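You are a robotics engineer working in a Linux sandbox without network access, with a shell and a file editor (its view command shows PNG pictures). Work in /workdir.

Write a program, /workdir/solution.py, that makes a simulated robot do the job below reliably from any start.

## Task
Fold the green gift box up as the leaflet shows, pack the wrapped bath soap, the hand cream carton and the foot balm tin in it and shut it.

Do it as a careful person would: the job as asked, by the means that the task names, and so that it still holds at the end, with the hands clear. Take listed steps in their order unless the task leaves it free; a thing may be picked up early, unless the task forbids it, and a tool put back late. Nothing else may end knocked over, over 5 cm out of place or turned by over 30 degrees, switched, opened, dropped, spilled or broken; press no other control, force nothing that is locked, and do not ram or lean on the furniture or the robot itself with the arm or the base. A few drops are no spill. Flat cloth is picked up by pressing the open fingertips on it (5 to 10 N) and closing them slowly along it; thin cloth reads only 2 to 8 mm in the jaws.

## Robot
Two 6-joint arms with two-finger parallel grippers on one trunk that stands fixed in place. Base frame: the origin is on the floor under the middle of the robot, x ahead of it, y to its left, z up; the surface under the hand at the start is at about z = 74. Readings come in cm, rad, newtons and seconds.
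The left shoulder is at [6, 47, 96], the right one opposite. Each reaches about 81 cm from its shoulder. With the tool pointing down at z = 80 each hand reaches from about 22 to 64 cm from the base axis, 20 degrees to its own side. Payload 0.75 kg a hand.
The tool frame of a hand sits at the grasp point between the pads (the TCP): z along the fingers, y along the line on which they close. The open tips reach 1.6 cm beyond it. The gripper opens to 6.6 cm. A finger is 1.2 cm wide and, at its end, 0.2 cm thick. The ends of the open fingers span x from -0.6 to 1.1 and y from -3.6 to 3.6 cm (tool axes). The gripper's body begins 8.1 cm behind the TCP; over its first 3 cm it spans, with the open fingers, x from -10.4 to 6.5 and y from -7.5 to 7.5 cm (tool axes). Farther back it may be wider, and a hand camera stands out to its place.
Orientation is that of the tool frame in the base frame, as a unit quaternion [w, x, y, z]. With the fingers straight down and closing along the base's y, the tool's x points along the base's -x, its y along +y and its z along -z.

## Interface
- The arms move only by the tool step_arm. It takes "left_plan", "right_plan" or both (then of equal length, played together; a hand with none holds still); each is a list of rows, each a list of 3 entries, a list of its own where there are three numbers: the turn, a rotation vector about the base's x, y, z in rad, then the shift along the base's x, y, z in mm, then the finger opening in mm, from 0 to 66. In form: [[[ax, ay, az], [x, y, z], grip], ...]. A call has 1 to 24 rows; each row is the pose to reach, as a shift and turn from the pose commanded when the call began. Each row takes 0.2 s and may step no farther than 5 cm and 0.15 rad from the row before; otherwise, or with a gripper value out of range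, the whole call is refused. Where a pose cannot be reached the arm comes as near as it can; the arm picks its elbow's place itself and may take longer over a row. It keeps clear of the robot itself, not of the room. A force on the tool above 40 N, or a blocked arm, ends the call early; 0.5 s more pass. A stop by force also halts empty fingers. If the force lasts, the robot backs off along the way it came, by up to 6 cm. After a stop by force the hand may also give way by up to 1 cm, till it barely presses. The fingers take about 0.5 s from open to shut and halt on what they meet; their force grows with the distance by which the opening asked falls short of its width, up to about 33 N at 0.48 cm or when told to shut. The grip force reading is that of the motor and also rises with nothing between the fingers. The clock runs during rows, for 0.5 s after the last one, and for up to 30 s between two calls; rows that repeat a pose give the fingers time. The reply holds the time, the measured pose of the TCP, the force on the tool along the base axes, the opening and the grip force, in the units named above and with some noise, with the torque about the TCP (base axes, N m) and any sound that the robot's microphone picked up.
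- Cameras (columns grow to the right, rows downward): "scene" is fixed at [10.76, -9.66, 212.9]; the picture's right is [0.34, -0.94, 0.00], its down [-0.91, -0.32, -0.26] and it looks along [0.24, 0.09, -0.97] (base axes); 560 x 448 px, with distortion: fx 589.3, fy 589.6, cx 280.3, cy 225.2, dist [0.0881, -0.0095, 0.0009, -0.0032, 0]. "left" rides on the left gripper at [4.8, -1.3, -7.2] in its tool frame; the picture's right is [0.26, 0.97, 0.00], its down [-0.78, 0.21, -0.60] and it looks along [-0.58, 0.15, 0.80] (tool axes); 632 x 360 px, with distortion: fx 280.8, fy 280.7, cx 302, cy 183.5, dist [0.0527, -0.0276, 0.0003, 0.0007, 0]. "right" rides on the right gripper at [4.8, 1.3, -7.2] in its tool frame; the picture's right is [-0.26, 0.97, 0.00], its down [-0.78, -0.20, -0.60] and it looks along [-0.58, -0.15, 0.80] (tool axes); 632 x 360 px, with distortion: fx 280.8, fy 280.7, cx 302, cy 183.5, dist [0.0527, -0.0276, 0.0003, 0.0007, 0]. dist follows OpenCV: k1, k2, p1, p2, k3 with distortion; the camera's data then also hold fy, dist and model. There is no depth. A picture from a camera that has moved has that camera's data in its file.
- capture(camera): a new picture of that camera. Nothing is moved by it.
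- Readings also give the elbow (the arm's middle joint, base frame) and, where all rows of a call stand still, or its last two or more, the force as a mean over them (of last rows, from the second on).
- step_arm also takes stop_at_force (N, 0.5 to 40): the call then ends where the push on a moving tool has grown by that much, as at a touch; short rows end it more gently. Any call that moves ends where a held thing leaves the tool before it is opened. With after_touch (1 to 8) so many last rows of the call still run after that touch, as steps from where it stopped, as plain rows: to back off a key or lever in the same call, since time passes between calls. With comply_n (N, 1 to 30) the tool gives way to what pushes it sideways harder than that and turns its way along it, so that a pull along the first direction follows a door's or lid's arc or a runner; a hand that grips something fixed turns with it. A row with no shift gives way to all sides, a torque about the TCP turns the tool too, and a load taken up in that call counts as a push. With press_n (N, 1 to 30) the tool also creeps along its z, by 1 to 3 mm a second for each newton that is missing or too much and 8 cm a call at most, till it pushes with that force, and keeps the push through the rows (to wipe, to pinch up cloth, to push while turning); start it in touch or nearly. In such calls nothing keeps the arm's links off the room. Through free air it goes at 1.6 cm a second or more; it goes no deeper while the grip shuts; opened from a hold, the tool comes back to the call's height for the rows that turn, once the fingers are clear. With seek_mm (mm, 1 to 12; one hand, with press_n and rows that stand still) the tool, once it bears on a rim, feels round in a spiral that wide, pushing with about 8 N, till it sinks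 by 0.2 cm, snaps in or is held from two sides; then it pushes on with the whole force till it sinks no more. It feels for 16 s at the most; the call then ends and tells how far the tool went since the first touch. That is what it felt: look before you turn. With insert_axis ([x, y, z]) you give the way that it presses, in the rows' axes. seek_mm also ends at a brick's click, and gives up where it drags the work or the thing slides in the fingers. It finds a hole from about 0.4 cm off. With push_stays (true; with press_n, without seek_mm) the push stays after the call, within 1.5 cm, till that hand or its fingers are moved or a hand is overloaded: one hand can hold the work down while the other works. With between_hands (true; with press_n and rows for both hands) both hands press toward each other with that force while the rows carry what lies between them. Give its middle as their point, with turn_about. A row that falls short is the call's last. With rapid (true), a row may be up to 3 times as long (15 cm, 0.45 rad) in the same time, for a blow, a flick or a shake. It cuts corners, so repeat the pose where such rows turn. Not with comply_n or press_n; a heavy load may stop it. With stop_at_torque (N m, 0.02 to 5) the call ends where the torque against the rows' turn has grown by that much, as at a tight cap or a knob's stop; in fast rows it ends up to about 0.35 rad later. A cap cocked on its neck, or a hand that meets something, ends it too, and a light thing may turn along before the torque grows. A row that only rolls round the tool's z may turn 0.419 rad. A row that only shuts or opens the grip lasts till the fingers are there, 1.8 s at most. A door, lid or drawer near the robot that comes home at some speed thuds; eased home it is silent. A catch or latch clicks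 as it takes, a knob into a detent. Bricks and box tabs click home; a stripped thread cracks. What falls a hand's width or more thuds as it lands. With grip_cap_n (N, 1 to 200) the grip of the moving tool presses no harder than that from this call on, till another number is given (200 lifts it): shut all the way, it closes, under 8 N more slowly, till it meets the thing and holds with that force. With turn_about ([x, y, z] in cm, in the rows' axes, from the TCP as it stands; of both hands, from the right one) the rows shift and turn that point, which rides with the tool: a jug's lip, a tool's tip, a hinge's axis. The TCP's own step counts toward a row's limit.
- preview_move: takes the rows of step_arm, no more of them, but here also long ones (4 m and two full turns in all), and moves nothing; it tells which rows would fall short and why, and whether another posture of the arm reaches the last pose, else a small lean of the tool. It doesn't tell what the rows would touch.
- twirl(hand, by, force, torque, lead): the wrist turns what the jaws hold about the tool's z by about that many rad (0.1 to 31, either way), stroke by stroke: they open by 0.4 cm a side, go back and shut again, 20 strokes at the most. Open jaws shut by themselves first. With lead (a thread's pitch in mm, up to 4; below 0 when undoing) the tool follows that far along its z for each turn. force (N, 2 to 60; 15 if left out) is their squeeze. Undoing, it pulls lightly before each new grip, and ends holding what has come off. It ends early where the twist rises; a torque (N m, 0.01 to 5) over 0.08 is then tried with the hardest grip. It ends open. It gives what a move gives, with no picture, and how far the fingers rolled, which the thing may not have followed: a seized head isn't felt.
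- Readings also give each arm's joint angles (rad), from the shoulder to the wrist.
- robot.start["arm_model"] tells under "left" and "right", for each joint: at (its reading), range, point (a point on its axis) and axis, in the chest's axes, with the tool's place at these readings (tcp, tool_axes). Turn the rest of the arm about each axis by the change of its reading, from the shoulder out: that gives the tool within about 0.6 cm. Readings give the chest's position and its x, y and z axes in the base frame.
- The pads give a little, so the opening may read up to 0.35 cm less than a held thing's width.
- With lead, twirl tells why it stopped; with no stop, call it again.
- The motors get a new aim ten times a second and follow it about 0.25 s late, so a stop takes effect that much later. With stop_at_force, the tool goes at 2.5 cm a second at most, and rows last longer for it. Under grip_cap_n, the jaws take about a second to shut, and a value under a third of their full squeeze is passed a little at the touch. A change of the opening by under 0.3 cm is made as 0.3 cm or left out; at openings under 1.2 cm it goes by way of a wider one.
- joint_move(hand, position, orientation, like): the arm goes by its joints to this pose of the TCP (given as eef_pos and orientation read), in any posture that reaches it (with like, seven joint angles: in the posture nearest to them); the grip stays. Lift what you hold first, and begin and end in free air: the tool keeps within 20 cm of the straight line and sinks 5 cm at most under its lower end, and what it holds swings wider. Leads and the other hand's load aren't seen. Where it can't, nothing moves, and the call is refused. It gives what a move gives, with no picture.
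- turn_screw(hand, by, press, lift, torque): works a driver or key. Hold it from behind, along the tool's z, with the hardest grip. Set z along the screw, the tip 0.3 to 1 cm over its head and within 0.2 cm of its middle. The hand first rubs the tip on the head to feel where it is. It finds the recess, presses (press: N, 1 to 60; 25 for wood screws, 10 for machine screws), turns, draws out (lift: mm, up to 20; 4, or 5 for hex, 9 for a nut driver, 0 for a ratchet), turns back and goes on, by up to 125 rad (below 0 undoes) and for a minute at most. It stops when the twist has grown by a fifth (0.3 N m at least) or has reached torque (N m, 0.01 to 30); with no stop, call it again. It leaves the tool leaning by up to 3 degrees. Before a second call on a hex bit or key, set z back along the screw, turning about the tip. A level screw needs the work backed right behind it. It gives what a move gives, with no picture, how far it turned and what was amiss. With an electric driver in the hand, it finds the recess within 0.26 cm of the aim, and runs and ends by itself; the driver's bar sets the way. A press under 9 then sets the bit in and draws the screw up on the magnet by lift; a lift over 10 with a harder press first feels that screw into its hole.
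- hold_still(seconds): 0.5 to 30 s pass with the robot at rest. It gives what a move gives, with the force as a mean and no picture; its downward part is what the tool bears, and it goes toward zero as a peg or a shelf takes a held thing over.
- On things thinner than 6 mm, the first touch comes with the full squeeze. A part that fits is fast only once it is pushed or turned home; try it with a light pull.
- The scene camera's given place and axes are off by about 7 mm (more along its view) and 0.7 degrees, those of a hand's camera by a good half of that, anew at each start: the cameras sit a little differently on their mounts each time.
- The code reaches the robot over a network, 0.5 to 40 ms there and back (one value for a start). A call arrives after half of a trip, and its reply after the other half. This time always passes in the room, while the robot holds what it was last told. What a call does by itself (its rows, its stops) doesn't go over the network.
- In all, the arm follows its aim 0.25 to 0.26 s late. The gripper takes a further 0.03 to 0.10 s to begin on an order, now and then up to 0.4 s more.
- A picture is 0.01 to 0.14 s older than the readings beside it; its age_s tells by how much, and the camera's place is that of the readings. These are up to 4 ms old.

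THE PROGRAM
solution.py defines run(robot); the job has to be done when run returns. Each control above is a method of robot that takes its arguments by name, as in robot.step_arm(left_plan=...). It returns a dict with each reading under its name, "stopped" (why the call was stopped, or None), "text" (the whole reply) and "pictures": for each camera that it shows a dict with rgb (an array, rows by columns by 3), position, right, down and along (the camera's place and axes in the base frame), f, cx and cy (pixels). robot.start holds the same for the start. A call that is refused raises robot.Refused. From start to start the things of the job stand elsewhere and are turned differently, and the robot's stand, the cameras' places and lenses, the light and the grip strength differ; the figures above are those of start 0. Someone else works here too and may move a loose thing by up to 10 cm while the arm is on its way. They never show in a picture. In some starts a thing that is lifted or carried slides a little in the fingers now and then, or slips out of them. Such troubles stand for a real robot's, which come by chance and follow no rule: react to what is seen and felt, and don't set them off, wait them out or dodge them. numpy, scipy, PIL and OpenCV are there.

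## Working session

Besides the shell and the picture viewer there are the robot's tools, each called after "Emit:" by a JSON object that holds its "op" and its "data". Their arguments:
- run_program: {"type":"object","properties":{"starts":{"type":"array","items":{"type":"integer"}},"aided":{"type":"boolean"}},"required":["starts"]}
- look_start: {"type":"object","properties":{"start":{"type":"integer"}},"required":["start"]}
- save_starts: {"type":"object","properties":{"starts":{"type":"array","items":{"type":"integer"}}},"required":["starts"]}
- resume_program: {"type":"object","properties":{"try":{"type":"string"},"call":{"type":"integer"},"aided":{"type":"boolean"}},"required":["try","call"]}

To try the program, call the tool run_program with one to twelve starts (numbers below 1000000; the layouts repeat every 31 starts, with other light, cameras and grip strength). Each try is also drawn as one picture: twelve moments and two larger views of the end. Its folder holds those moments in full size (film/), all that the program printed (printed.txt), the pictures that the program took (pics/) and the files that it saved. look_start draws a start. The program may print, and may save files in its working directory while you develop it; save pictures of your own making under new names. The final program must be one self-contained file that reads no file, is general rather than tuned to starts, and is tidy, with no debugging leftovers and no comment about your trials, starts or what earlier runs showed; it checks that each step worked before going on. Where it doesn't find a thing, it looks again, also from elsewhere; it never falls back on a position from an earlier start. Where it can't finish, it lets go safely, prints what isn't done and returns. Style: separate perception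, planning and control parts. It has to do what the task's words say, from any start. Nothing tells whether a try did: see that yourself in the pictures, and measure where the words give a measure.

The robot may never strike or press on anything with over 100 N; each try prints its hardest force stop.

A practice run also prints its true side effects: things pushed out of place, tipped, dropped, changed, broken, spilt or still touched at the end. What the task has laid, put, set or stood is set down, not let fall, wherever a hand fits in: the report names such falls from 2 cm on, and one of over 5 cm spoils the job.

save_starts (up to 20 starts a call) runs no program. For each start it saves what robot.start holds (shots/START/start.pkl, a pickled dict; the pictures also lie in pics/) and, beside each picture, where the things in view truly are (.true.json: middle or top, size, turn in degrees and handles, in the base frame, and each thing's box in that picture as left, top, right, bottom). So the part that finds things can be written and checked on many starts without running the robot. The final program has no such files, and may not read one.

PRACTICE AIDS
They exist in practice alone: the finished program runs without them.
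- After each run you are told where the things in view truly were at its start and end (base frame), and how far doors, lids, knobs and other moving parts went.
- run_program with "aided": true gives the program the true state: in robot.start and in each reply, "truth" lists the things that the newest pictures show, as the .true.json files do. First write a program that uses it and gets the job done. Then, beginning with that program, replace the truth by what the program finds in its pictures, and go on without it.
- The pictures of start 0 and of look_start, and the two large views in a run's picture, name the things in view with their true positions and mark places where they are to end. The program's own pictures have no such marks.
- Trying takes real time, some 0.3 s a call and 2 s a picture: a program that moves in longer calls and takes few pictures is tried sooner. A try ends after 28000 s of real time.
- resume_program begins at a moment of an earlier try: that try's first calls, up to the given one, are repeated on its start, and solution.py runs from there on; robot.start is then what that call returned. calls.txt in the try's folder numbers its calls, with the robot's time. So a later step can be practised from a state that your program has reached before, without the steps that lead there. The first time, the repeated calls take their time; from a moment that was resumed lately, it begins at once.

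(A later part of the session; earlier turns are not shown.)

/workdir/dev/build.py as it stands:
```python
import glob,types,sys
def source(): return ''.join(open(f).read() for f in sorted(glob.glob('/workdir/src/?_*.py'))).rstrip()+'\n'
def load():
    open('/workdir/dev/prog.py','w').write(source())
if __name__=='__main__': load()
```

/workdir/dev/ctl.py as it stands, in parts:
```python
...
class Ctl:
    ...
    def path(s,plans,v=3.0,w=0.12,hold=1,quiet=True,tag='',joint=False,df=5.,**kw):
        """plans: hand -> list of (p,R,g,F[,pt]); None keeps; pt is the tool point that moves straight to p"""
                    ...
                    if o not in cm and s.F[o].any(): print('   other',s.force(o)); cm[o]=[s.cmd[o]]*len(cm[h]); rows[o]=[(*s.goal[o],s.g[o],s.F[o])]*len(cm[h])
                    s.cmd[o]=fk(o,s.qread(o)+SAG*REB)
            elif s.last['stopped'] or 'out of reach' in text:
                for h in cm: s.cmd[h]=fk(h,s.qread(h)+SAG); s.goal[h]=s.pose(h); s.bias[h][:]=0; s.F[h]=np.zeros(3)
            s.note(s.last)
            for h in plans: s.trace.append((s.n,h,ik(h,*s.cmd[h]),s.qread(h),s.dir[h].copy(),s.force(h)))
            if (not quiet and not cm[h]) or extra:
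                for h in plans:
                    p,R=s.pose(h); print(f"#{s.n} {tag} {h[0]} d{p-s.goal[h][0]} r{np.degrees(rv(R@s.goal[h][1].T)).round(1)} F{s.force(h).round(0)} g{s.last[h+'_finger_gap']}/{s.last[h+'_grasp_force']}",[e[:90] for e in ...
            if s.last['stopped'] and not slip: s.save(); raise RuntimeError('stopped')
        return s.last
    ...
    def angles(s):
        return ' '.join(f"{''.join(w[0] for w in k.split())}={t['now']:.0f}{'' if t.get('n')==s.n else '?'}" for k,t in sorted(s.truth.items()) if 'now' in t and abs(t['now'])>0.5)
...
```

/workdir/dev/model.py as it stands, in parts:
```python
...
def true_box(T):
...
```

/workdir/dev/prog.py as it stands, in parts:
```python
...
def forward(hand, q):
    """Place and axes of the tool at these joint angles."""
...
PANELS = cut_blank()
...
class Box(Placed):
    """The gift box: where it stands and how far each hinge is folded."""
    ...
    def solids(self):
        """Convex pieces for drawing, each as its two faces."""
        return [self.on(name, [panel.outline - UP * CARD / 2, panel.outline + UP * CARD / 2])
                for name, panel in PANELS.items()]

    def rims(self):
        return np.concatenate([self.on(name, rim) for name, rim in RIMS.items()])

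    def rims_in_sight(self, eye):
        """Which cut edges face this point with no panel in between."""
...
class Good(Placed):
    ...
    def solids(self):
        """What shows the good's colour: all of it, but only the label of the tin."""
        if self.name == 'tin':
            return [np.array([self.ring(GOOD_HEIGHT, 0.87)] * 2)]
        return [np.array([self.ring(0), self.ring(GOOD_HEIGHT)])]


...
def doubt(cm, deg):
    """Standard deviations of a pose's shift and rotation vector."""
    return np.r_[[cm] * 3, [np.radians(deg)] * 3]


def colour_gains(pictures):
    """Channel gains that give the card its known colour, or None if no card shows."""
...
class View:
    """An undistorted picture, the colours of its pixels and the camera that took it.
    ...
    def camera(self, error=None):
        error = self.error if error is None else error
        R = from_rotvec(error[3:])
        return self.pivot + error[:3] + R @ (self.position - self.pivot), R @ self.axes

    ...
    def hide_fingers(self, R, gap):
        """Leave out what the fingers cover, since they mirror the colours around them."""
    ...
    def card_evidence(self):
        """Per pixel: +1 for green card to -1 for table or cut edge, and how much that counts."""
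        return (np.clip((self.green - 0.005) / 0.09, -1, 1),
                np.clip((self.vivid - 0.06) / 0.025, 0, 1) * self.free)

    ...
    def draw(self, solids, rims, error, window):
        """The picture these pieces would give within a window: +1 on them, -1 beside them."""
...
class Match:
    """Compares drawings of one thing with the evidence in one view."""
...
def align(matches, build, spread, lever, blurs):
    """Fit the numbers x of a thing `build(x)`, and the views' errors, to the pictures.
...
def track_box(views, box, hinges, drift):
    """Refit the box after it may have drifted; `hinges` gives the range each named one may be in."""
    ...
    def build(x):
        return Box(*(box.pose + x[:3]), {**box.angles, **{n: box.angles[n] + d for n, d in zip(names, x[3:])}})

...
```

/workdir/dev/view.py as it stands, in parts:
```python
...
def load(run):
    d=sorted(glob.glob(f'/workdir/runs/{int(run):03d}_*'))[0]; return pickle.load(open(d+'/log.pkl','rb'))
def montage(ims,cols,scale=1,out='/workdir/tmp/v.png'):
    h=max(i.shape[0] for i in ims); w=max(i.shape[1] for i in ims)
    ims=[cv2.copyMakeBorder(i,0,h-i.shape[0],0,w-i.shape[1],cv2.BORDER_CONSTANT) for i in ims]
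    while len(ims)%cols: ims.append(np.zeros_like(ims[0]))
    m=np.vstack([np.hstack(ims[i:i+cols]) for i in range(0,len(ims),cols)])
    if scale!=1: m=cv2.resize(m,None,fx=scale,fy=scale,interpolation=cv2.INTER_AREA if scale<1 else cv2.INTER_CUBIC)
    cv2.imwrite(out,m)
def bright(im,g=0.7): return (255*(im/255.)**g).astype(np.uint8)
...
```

View /workdir/tmp/v.png

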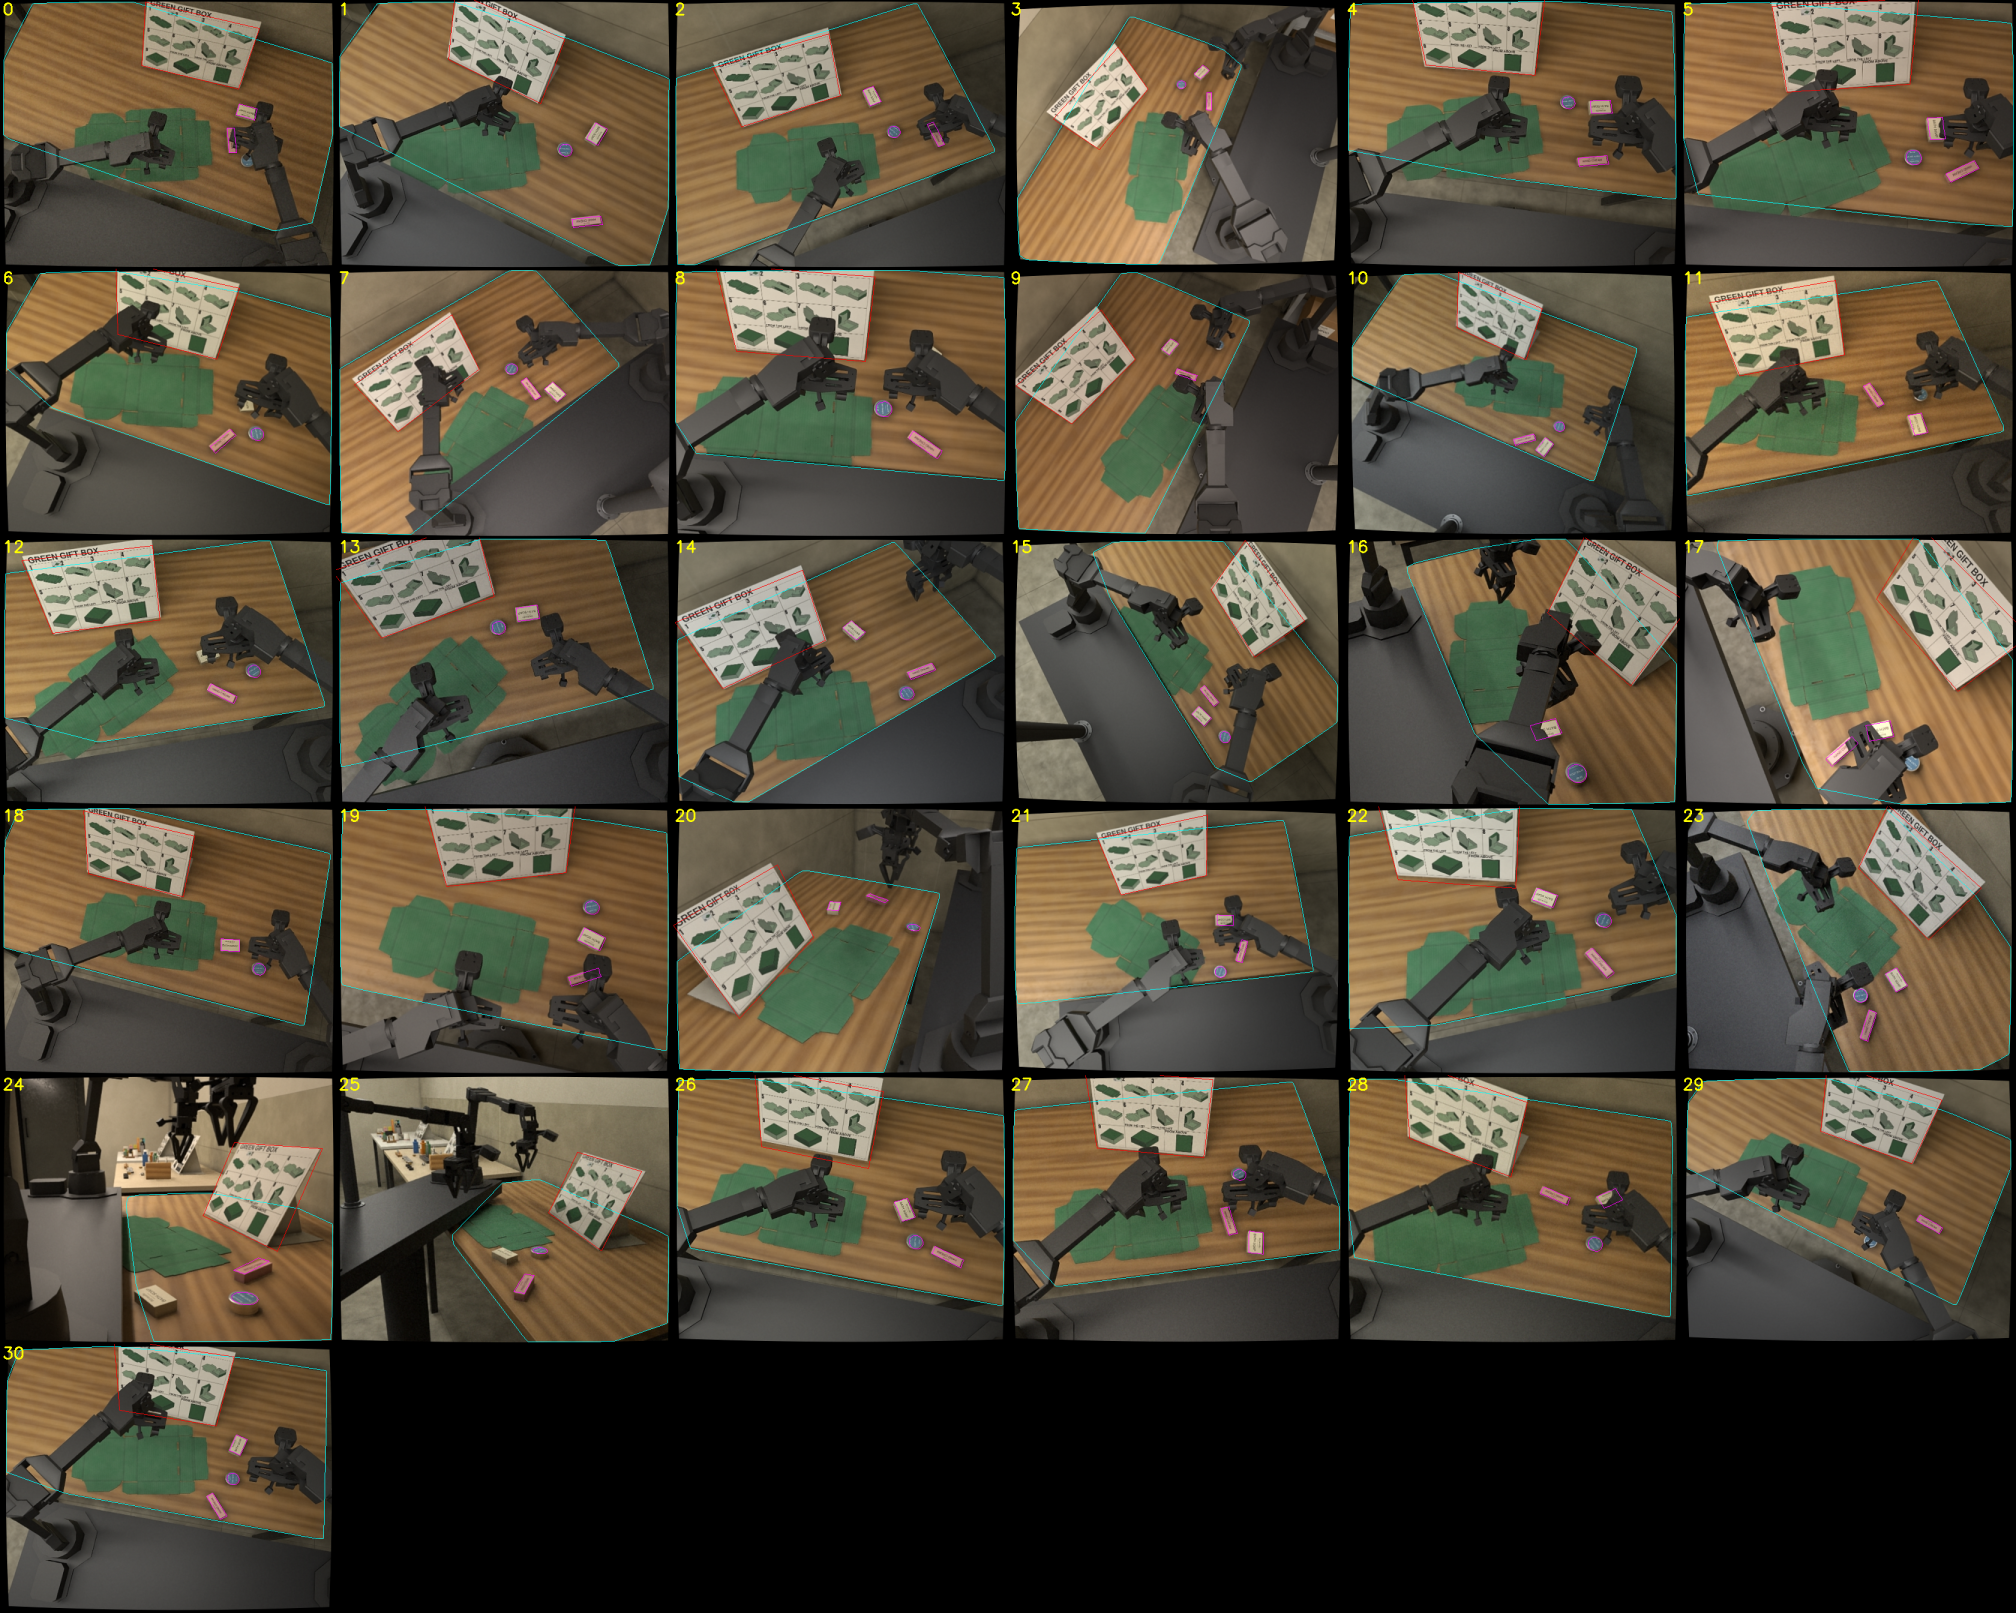

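```bash
cd /workdir; cat dev/model.py | tail -20; python3 - <<'E'
import sys; sys.path.insert(0,'/workdir/dev')
from view import *
import glob,os
for d in sorted(glob.glob('/workdir/runs/0*')):
    if os.path.exists(d+'/log.pkl'):
        L=pickle.load(open(d+'/log.pkl','rb')); print(os.path.basename(d),len(L),''.join(e['cam'][0] for e in L))
e=load(30)[3]; print(e.keys(), e['mount'], e['pic'].keys())
E
```

```text
        F={}
        for k,(par,o,u,_) in PANELS.items():
            if par is None: F[k]=(s.R,s.P(0,0,MID)); continue
            R0,t0=F[par]; R=Rv(np.array([u[1],-u[0],0.])*np.radians(s.ang[k])); o=np.r_[o,0.]
            F[k]=(R0@R,t0+R0@(o-R@o))
        return F
    def on(s,k,x,y,z=0): R,t=s.frames()[k]; return t+R@[x,y,z]
def true_box(T):
    b=T['green gift box']; n=b.get('n'); ang={k:T[k]['now'] for k in PANELS if k in T and 'now' in T[k]}
    B=Box((0,0),0,ang); A=[(0,0)]; C=[b['centre'][:2]]
    for k in ang:
        if T[k].get('n')!=n or 'wing' in k: continue
        o=np.array(PANELS[k][3]); m=(o.min(0)+o.max(0))/2
        par=PANELS[k][0]
        if par!='floor' and (par not in T or T[par].get('n')!=n): continue
        A.append(B.on(k,*m)[:2]); C.append(T[k]['centre'][:2])
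    A=np.array(A);C=np.array(C); a=np.radians(b['yaw'])
    if len(A)>3:
        a2=np.angle(((C-C.mean(0))@[1,1j]*np.conj((A-A.mean(0))@[1,1j])).sum()); a=a+np.clip(a2-a,-0.009,0.009)
    return Box(np.array(b['centre'][:2]),a,ang)
005_start8 14 llllllllllllll
006_start14 20 rrrrrrllllllllllllll
007_start0 45 llllllllllllllllllllllrrrrrrrrrrrrrrrrrrrrrrs
007_start11 45 llllllllllllllllllllllrrrrrrrrrrrrrrrrrrrrrrs
008_start11 0 
009_start22 8 llllllrr
010_start22 25 llllllrrrrrrsllllllllrsll
011_start22 12 llllllllrsll
012_start22 11 lllllllllll
013_start22 7 lllllll
014_start22 12 llllllllllll
015_start22 5 sssss
016_start22 12 llllllllllll
017_start22 10 llllllllll
018_start22 24 llllllllllllllllllllllll
019_start22 21 lllllllllllllllllllll
020_start22 17 lllllllllllllllll
021_start22 27 lllllllllllllllllllllllllll
022_start22 12 ssssssssssss
023_start8 3 lls
024_start26 26 llllllrrrrrrssllllllllllls
025_start26 12 llllllllllll
026_start26 24 lllllllllllsllllllllllls
027_start26 0 
028_start26 0 
029_start26 20 llllllllllllllllllll
030_start26 36 llllllllllllllllllllllllllllllllllll
031_start26 14 slllllllllllll
032_start26 11 slllllrrrrs
033_start26 3 rrr
034_start26 7 rrrrrrr
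035_start26 12 rrrrrrrrrrrr
036_start26 12 rrrrrrrrrrrr
037_start26 17 rrrrrrrrrrrrrrrrl
038_start26 6 rrrrrr
039_start26 7 rrrrrrr
040_start26 8 rrrrrrrl
041_start26 4 rrrr
042_start26 14 rrrrrrrrrrrrrr
043_start26 16 rrrrrrrrrrrrrrrr
044_start26 12 slllllllllll
045_start26 12 sslrrrrlllls
046_start26 19 rrrrrrrrrrrrrrrrrrr
047_start26 16 rrrrrrrrrrrrrrrr
048_start26 6 rrrrrs
049_start26 21 rrrrrrrrrrrrrrrrrrrrs
050_start26 10 rrrrrrrrrr
051_start26 8 rrrrrrrr
052_start26 17 rrrrrrrrrrrrrrrrr
053_start26 8 rrrrrrrr
054_start26 9 rrrrrrrrr
055_start26 43 sllllllllllllllllllllllllllllllllllllllllls
056_start26 31 lllllllllllllllllllllllllllllls
057_start26 13 llllllsssssss
058_start26 16 ssssssssssssssss
059_start26 12 ssssssssssss
060_start26 1 s
061_start26 1 s
062_start26 24 ssssssssssssssssssssssss
063_start26 24 ssssssssssssssssssssssss
064_start26 13 sssssssssssss
dict_keys(['tag', 'n', 'cam', 'pic', 'q', 'off', 'mount', 'last', 'truth']) {'left': (array([ 4.81693911, -0.9525764 , -7.54599522]), array([[ 0.25949384, -0.77608143, -0.57485596],
       [ 0.96574405,  0.21001733,  0.15233624],
       [ 0.00258327, -0.59469674,  0.80398173]])), 'right': (array([ 4.40861676,  1.07403188, -7.38690368]), array([[-0.2557306 , -0.77487715, -0.57815701],
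       [ 0.96674775, -0.20637613, -0.1509415 ],
       [-0.00243582, -0.59753507,  0.80187497]]))} dict_keys(['position', 'right', 'down', 'along', 'f', 'cx', 'cy', 'fy', 'dist', 'model', 'age_s', 'rgb'])
```

```bash
cd /workdir; cat > tmp/t3.py <<'E'
import sys,time,pickle,json,glob; sys.path.insert(0,'/workdir/dev')
import build; build.load()
from prog import *
from view import montage,load,bright
import model
np.set_printoptions(precision=2,suppress=True,linewidth=200)
def tb(T):
    b=model.true_box(T); return Box(*b.c[:2],np.degrees(b.a),{k:v for k,v in b.ang.items() if k!='floor'})
L24=load(24); G={c:colour_gains([e['pic'] for e in L24 if e['cam']==c]) for c in('scene','left','right')}
e=[e for e in L24 if e['cam']=='scene'][0]; p=e['pic']; v=View(p,G['scene'],np.array(p['position']),np.c_[p['right'],p['down'],p['along']]); b=tb(e['truth'])
v.doubt=doubt(0.8,0.7); align([Match(v,v.card_evidence(),b,40)],lambda x:b,[],[],(6,3,3,2,1,1)); SC=v.camera()
def mk(e):
    c=e['cam']
    if c=='scene': return View(e['pic'],G[c],*SC)
    p,R=forward(c,e['q'][c]+e['off'][c]); m=e['mount'][c]; v=View(e['pic'],G[c],p+R@m[0],R@m[1],pivot=p,shrink=2); v.hide_fingers(R,e['last'][c+'_finger_gap']*10); return v
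def show(v,b,t):
    seen,w=v.card_evidence(); h,wd=seen.shape; d=v.draw(b.solids(),b.rims()[b.rims_in_sight(v.camera()[0])],None,(0,0,wd,h))
    im=np.zeros((h,wd,3),np.float32); im[...,1]=(seen>0)*w*130+20; im[...,0]=(seen<=0)*w*70+20; r=(d-seen)*w
    im[r>0.8]=(0,0,255); im[r<-0.8]=(0,255,255); im=im.astype(np.uint8)
    if wd<400: im=cv2.resize(im,None,fx=2,fy=2,interpolation=cv2.INTER_NEAREST)
    cv2.putText(im,t,(4,18),0,0.6,(255,255,255),2); return im
if __name__=='__main__':
  ims=[]; rng=np.random.default_rng(0)
  for run,sel,hin in eval(sys.argv[1]):
    L=load(run)
    for i,e in enumerate(L):
        if sel is not None and i not in sel: continue
        B=tb(e['truth']); v=mk(e); H={k:(-5,125) for k in (hin or [e['tag']]) if k in PANELS}; t0=time.time()
        b=Box(*(B.pose+rng.normal(size=3)*[.3,.3,1]),{**B.angles,**{k:B.angles[k]+rng.normal()*10 for k in H}})
        b,ws=track_box([v],b,H,0.8)
        print(run,i,e['cam'],e['tag'],b.pose-B.pose,[(k,round(B.angles[k]),round(b.angles[k]-B.angles[k],1)) for k in H],round(ws,3),round(time.time()-t0,1))
        if len(sys.argv)>2: ims+=[bright(e['pic']['rgb'][:,:,::-1].copy()),show(v,b,f'{run} {i}')]
  if ims: montage(ims,4,0.75)
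E
python3 - <<'E'
import sys; sys.path.insert(0,'/workdir/dev')
from view import *
for r in (30,45,52,56,57,63,64): print(r,[(i,e['tag']) for i,e in enumerate(load(r))])
E
```

```text
30 [(0, 'shut'), (1, 'tilt'), (2, 'left side'), (3, 'shut'), (4, 'tilt'), (5, 'left side'), (6, 'shut'), (7, 'tilt'), (8, 'left side'), (9, 'shut'), (10, 'tilt'), (11, 'left side'), (12, 'shut'), (13, 'arc'), (14, 'loose'), (15, 'end'), (16, 'left side'), (17, 'shut'), (18, 'tilt'), (19, 'right side'), (20, 'shut'), (21, 'tilt'), (22, 'right side'), (23, 'shut'), (24, 'tilt'), (25, 'right side'), (26, 'shut'), (27, 'tilt'), (28, 'right side'), (29, 'shut'), (30, 'arc'), (31, 'loose'), (32, 'end'), (33, 'right side'), (34, 'shut'), (35, 'tilt')]
45 [(0, 'start'), (1, 'moved'), (2, 'carried'), (3, 'end'), (4, 'right front ear'), (5, 'end'), (6, 'left front ear'), (7, 'end'), (8, 'right back ear'), (9, 'end'), (10, 'left back ear'), (11, 'end')]
52 [(0, 'roll'), (1, 'roll'), (2, 'roll'), (3, 'roll'), (4, 'roll'), (5, 'roll'), (6, 'roll'), (7, 'pinch'), (8, 'pinch'), (9, 'top'), (10, 'top'), (11, 'top'), (12, 'ease'), (13, 'again'), (14, 'open'), (15, 'free'), (16, 'free')]
56 [(0, 'shut'), (1, 'top'), (2, 'right lid wing'), (3, 'shut'), (4, 'top'), (5, 'right lid wing'), (6, 'shut'), (7, 'top'), (8, 'right lid wing'), (9, 'shut'), (10, 'top'), (11, 'right lid wing'), (12, 'shut'), (13, 'top'), (14, 'left lid wing'), (15, 'shut'), (16, 'top'), (17, 'left lid wing'), (18, 'shut'), (19, 'top'), (20, 'left lid wing'), (21, 'shut'), (22, 'top'), (23, 'lid flap'), (24, 'shut'), (25, 'top'), (26, 'lid flap'), (27, 'shut'), (28, 'top'), (29, 'lid flap'), (30, 'end')]
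57 [(0, 'shut'), (1, 'top'), (2, 'right lid wing'), (3, 'shut'), (4, 'top'), (5, 'lid flap'), (6, 'lifted'), (7, 'rest'), (8, 'behind'), (9, 'up'), (10, 'up'), (11, 'back'), (12, 'end')]
63 [(0, 'start'), (1, 'lifted'), (2, 'rest'), (3, 'behind'), (4, 'up'), (5, 'up'), (6, 'up'), (7, 'up'), (8, 'back'), (9, 'rest'), (10, 'pin'), (11, 'close'), (12, 'close'), (13, 'corner'), (14, 'off'), (15, 'near'), (16, 'bent'), (17, 'in'), (18, 'off'), (19, 'down'), (20, 'pressed'), (21, 'left off'), (22, 'free'), (23, 'free')]
64 [(0, 'bent'), (1, 'in'), (2, 'in'), (3, 'in'), (4, 'in'), (5, 'in'), (6, 'in'), (7, 'off'), (8, 'down'), (9, 'pressed'), (10, 'left off'), (11, 'free'), (12, 'free')]
```

```bash
cd /workdir; python3 tmp/t3.py "[(30,[2,5,8,11,16,19,22,25,28,33],None),(45,[4,6,8,10],None),(56,[2,5,8,11,14,17,20,23,26,29],None)]" 1
```

```text
30 2 left left side [-0.27  0.32  0.13] [('left side', 16, np.float64(-2.0))] 0.001 0.2
30 5 left left side [-0.33  0.88  0.27] [('left side', 25, np.float64(4.1))] 0.0 0.2
30 8 left left side [-0.33  0.45  0.05] [('left side', 36, np.float64(0.6))] 0.0 0.2
30 11 left left side [-0.38 -0.11  0.19] [('left side', 70, np.float64(2.0))] 0.0 0.2
30 16 left left side [-0.09  0.41 -0.05] [('left side', 80, np.float64(-1.7))] 0.001 0.2
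30 19 left right side [-0.03 -0.76  0.18] [('right side', 12, np.float64(1.6))] 0.031 0.2
30 22 left right side [ 0.   -1.    0.19] [('right side', 21, np.float64(1.0))] 0.045 0.2
30 25 left right side [-0.03 -1.08  0.1 ] [('right side', 29, np.float64(-0.3))] 0.038 0.3
30 28 left right side [ 0.15 -0.71  0.06] [('right side', 73, np.float64(1.9))] 0.0 0.3
30 33 left right side [ 0.16 -0.79  0.31] [('right side', 83, np.float64(1.8))] 0.039 0.2
45 4 right right front ear [ 0.4   0.13 -0.6 ] [('right front ear', 90, np.float64(0.1))] 0.004 0.2
45 6 right left front ear [-0.06 -0.07  0.84] [('left front ear', 91, np.float64(9.3))] 0.017 0.2
45 8 left right back ear [-0.23 -0.25 -0.86] [('right back ear', 91, np.float64(1.3))] 0.0 0.2
45 10 left left back ear [-0.33  0.16  0.07] [('left back ear', 92, np.float64(0.5))] 0.003 0.2
56 2 left right lid wing [-0.27 -0.78 -0.76] [('right lid wing', 8, np.float64(-2.5))] 0.0 0.2
56 5 left right lid wing [-0.1  -0.96 -0.42] [('right lid wing', 22, np.float64(-4.0))] 0.0 0.2
56 8 left right lid wing [-0.37 -0.45 -1.34] [('right lid wing', 36, np.float64(5.5))] 0.002 0.2
56 11 left right lid wing [-0.23 -0.79 -0.52] [('right lid wing', 77, np.float64(0.1))] 0.0 0.2
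56 14 left left lid wing [0.06 0.39 0.7 ] [('left lid wing', 32, np.float64(-5.1))] 0.0 0.2
56 17 left left lid wing [0.03 1.01 1.5 ] [('left lid wing', 78, np.float64(3.5))] 0.001 0.2
56 20 left left lid wing [-0.28  0.23 -1.53] [('left lid wing', 92, np.float64(-8.0))] 0.001 0.2
56 23 left lid flap [-0.28 -0.22 -0.05] [('lid flap', 22, np.float64(3.6))] 0.0 0.2
56 26 left lid flap [-0.3  -0.18 -0.11] [('lid flap', 34, np.float64(4.2))] 0.0 0.2
56 29 left lid flap [-0.18 -0.23 -0.06] [('lid flap', 77, np.float64(0.4))] 0.0 0.2
```

View /workdir/tmp/v.png

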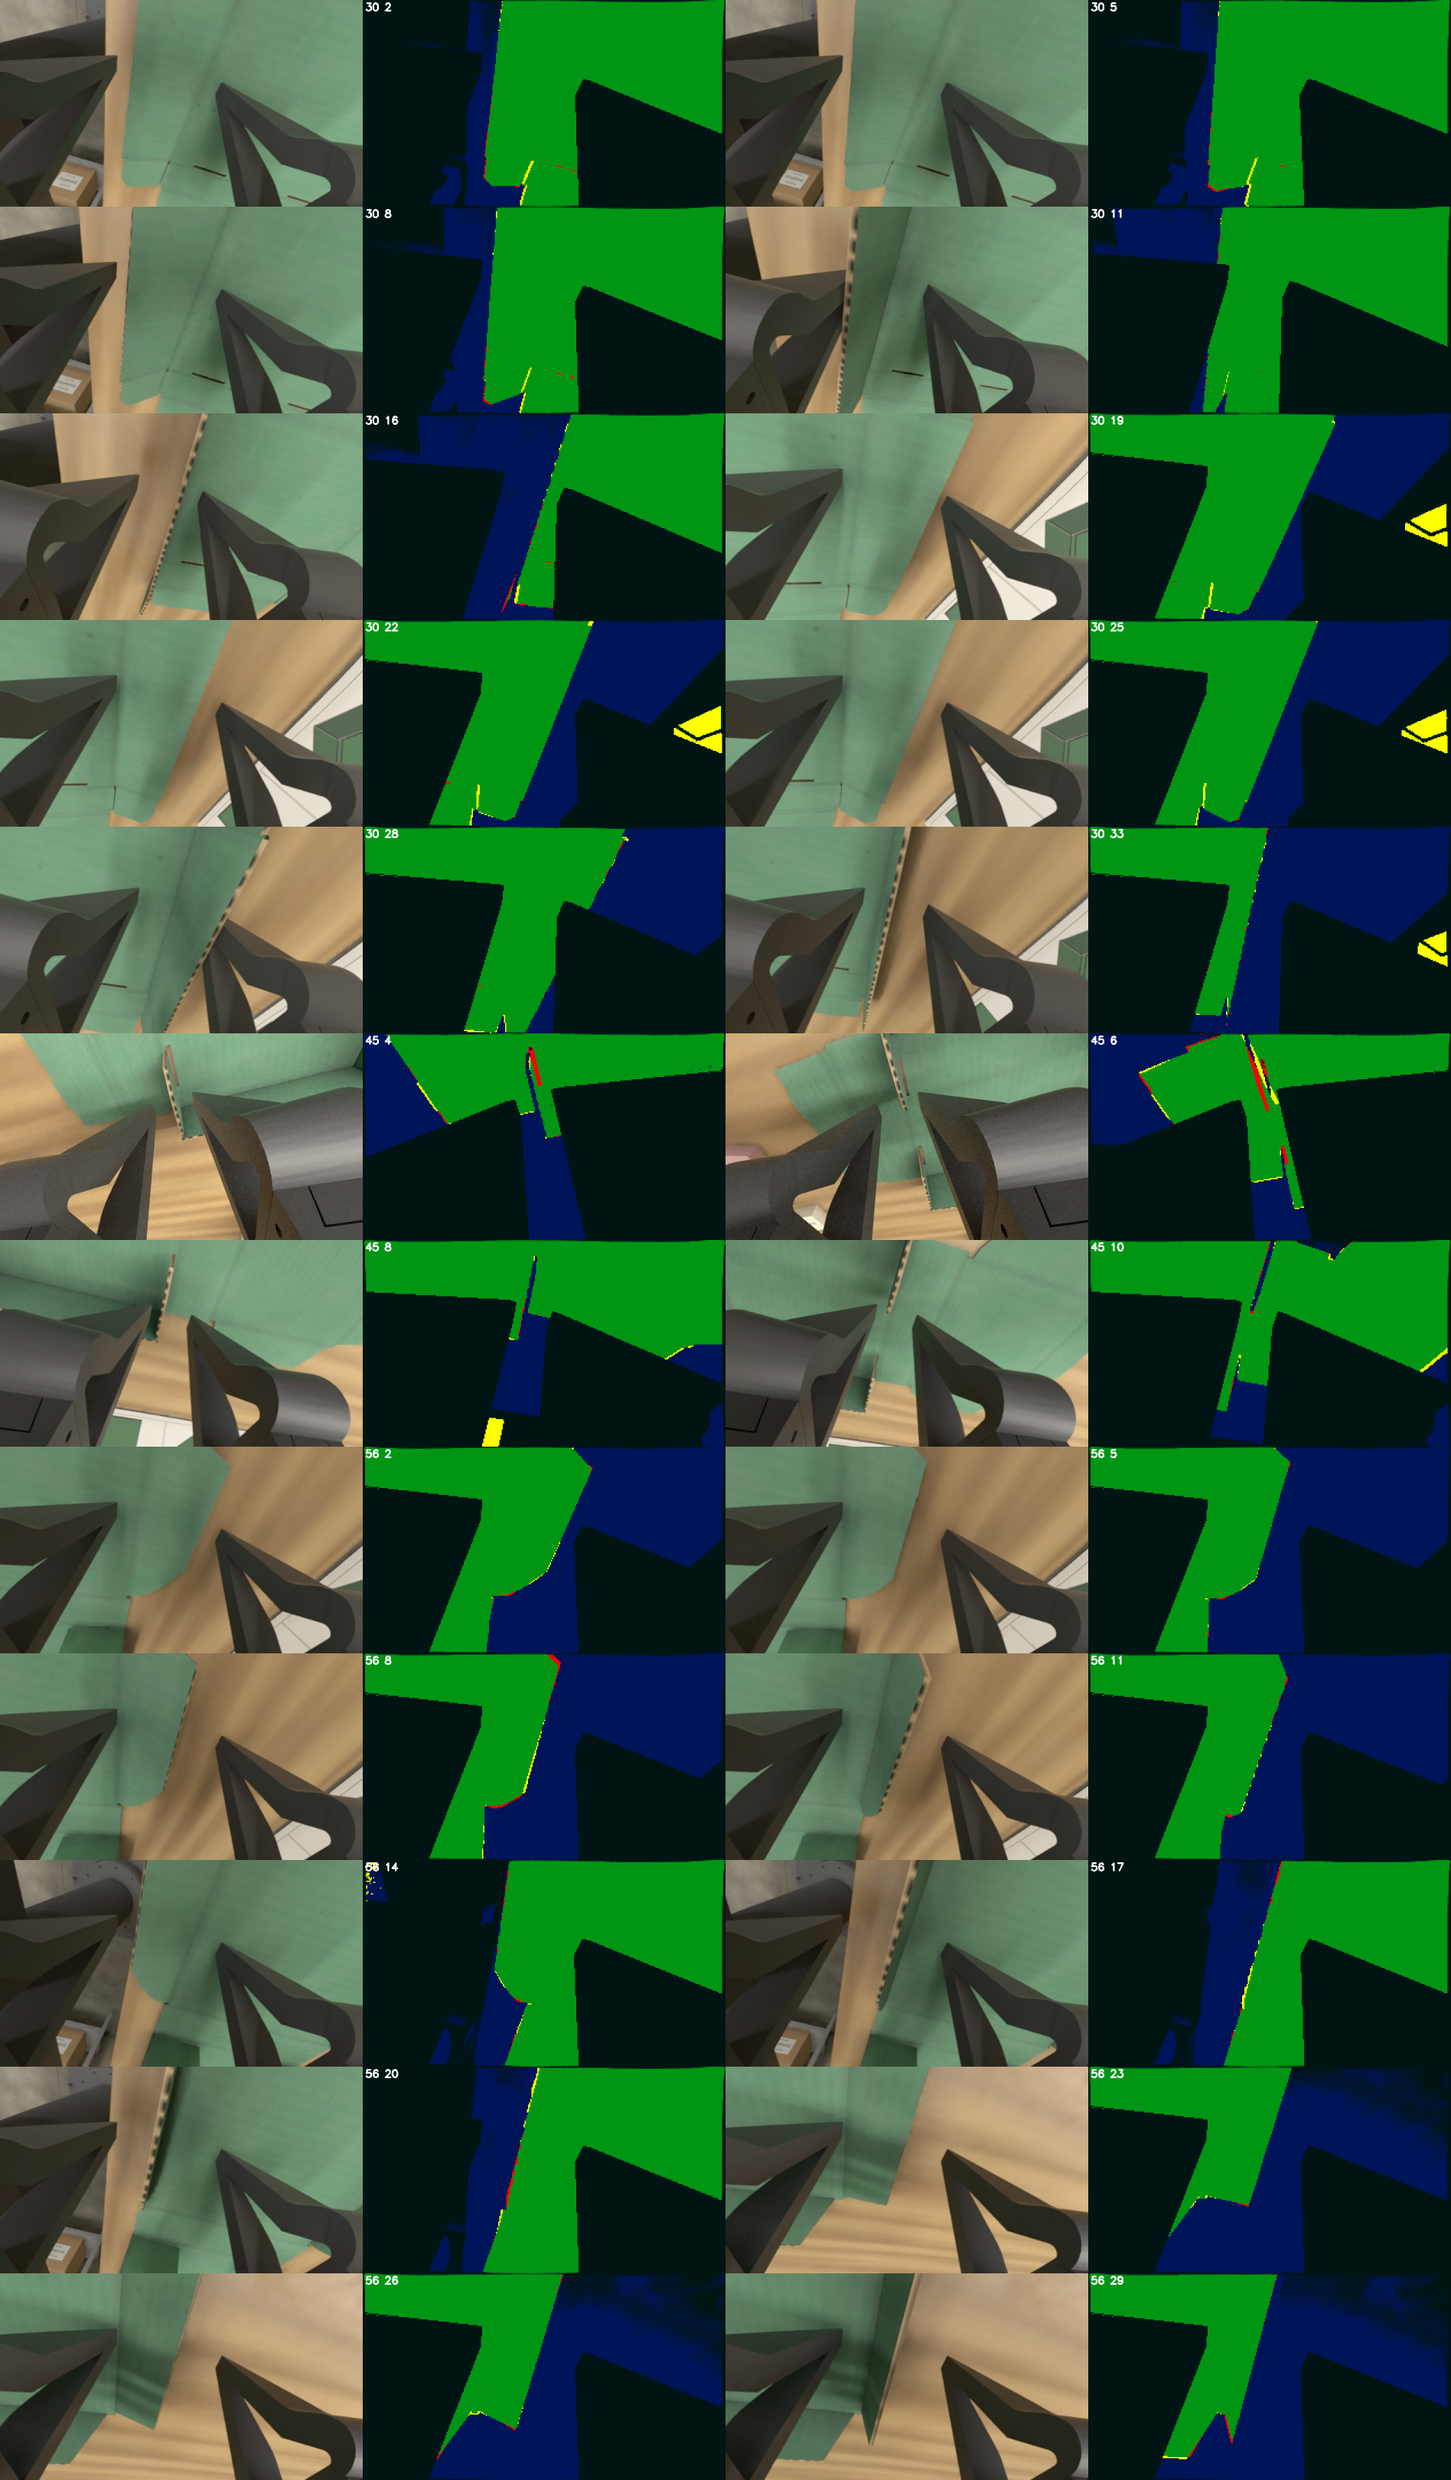

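```bash
cd /workdir; sed -i 's/round(b.angles\[k\]-B.angles\[k\],1))/round(float(b.angles[k]-B.angles[k]),1))/' tmp/t3.py; python3 tmp/t3.py "[(63,[0,2,3,9,10,12,14,15,16,18,22],['back wall','lid','lid flap']),(64,[3,7,12],['back wall','lid','lid flap']),(48,[5],['front wall','wall top','inner wall']),(55,[0],['front wall','wall top','inner wall'])]" 1
```

```text
63 0 scene start [0.16 0.02 0.22] [('back wall', -1, 2.8), ('lid', 0, -1.7), ('lid flap', 77, 1.1)] 0.0 0.7
63 2 scene rest [ 0.12  0.1  -0.17] [('back wall', 9, -3.8), ('lid', 12, 4.0), ('lid flap', 73, -0.4)] 0.0 0.7
63 3 scene behind [ 0.1   0.1  -0.02] [('back wall', 9, -0.0), ('lid', 12, 0.3), ('lid flap', 73, 0.1)] 0.0 0.7
63 9 scene rest [0.1  0.15 0.28] [('back wall', 43, 4.3), ('lid', 18, -4.6), ('lid flap', 73, -35.6)] 0.003 0.7
63 10 scene pin [ 0.14  0.11 -0.15] [('back wall', 43, -0.1), ('lid', 18, -0.1), ('lid flap', 73, -31.4)] 0.0 0.7
63 12 scene close [0.18 0.12 0.02] [('back wall', 90, -0.1), ('lid', 42, 0.3), ('lid flap', 73, 0.3)] 0.0 0.6
63 14 scene off [0.15 0.61 0.25] [('back wall', 90, 10.0), ('lid', 54, -11.2), ('lid flap', 72, 6.9)] 0.005 0.6
63 15 scene near [0.19 0.07 0.01] [('back wall', 90, -0.7), ('lid', 54, 1.0), ('lid flap', 72, 1.3)] 0.0 0.6
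63 16 scene bent [ 0.1   0.05 -0.  ] [('back wall', 90, -0.5), ('lid', 59, 0.7), ('lid flap', 98, 1.5)] 0.0 0.6
63 18 scene off [0.12 0.68 0.34] [('back wall', 90, 7.9), ('lid', 72, -7.5), ('lid flap', 77, 2.4)] 0.004 0.6
63 22 scene free [ 0.17 -0.    0.15] [('back wall', 83, -0.9), ('lid', 62, 1.4), ('lid flap', 24, -3.1)] 0.0 0.6
64 3 scene in [0.22 0.33 0.67] [('back wall', 86, -1.5), ('lid', 76, 0.6), ('lid flap', 124, -26.2)] 0.0 0.6
64 7 scene off [0.13 0.11 0.05] [('back wall', 88, -0.5), ('lid', 92, -0.9), ('lid flap', 88, -11.7)] 0.002 0.6
64 12 scene free [ 0.13  0.01 -0.21] [('back wall', 88, -0.6), ('lid', 94, -3.1), ('lid flap', 86, -12.7)] 0.0 0.6
48 5 scene end [0.11 0.04 0.3 ] [('front wall', 50, 1.7), ('wall top', 66, -18.7), ('inner wall', 35, 20.9)] 0.001 0.7
55 0 scene moved [0.05 0.03 0.3 ] [('front wall', 90, 0.7), ('wall top', 82, 1.4), ('inner wall', 97, 10.9)] 0.001 0.7
```

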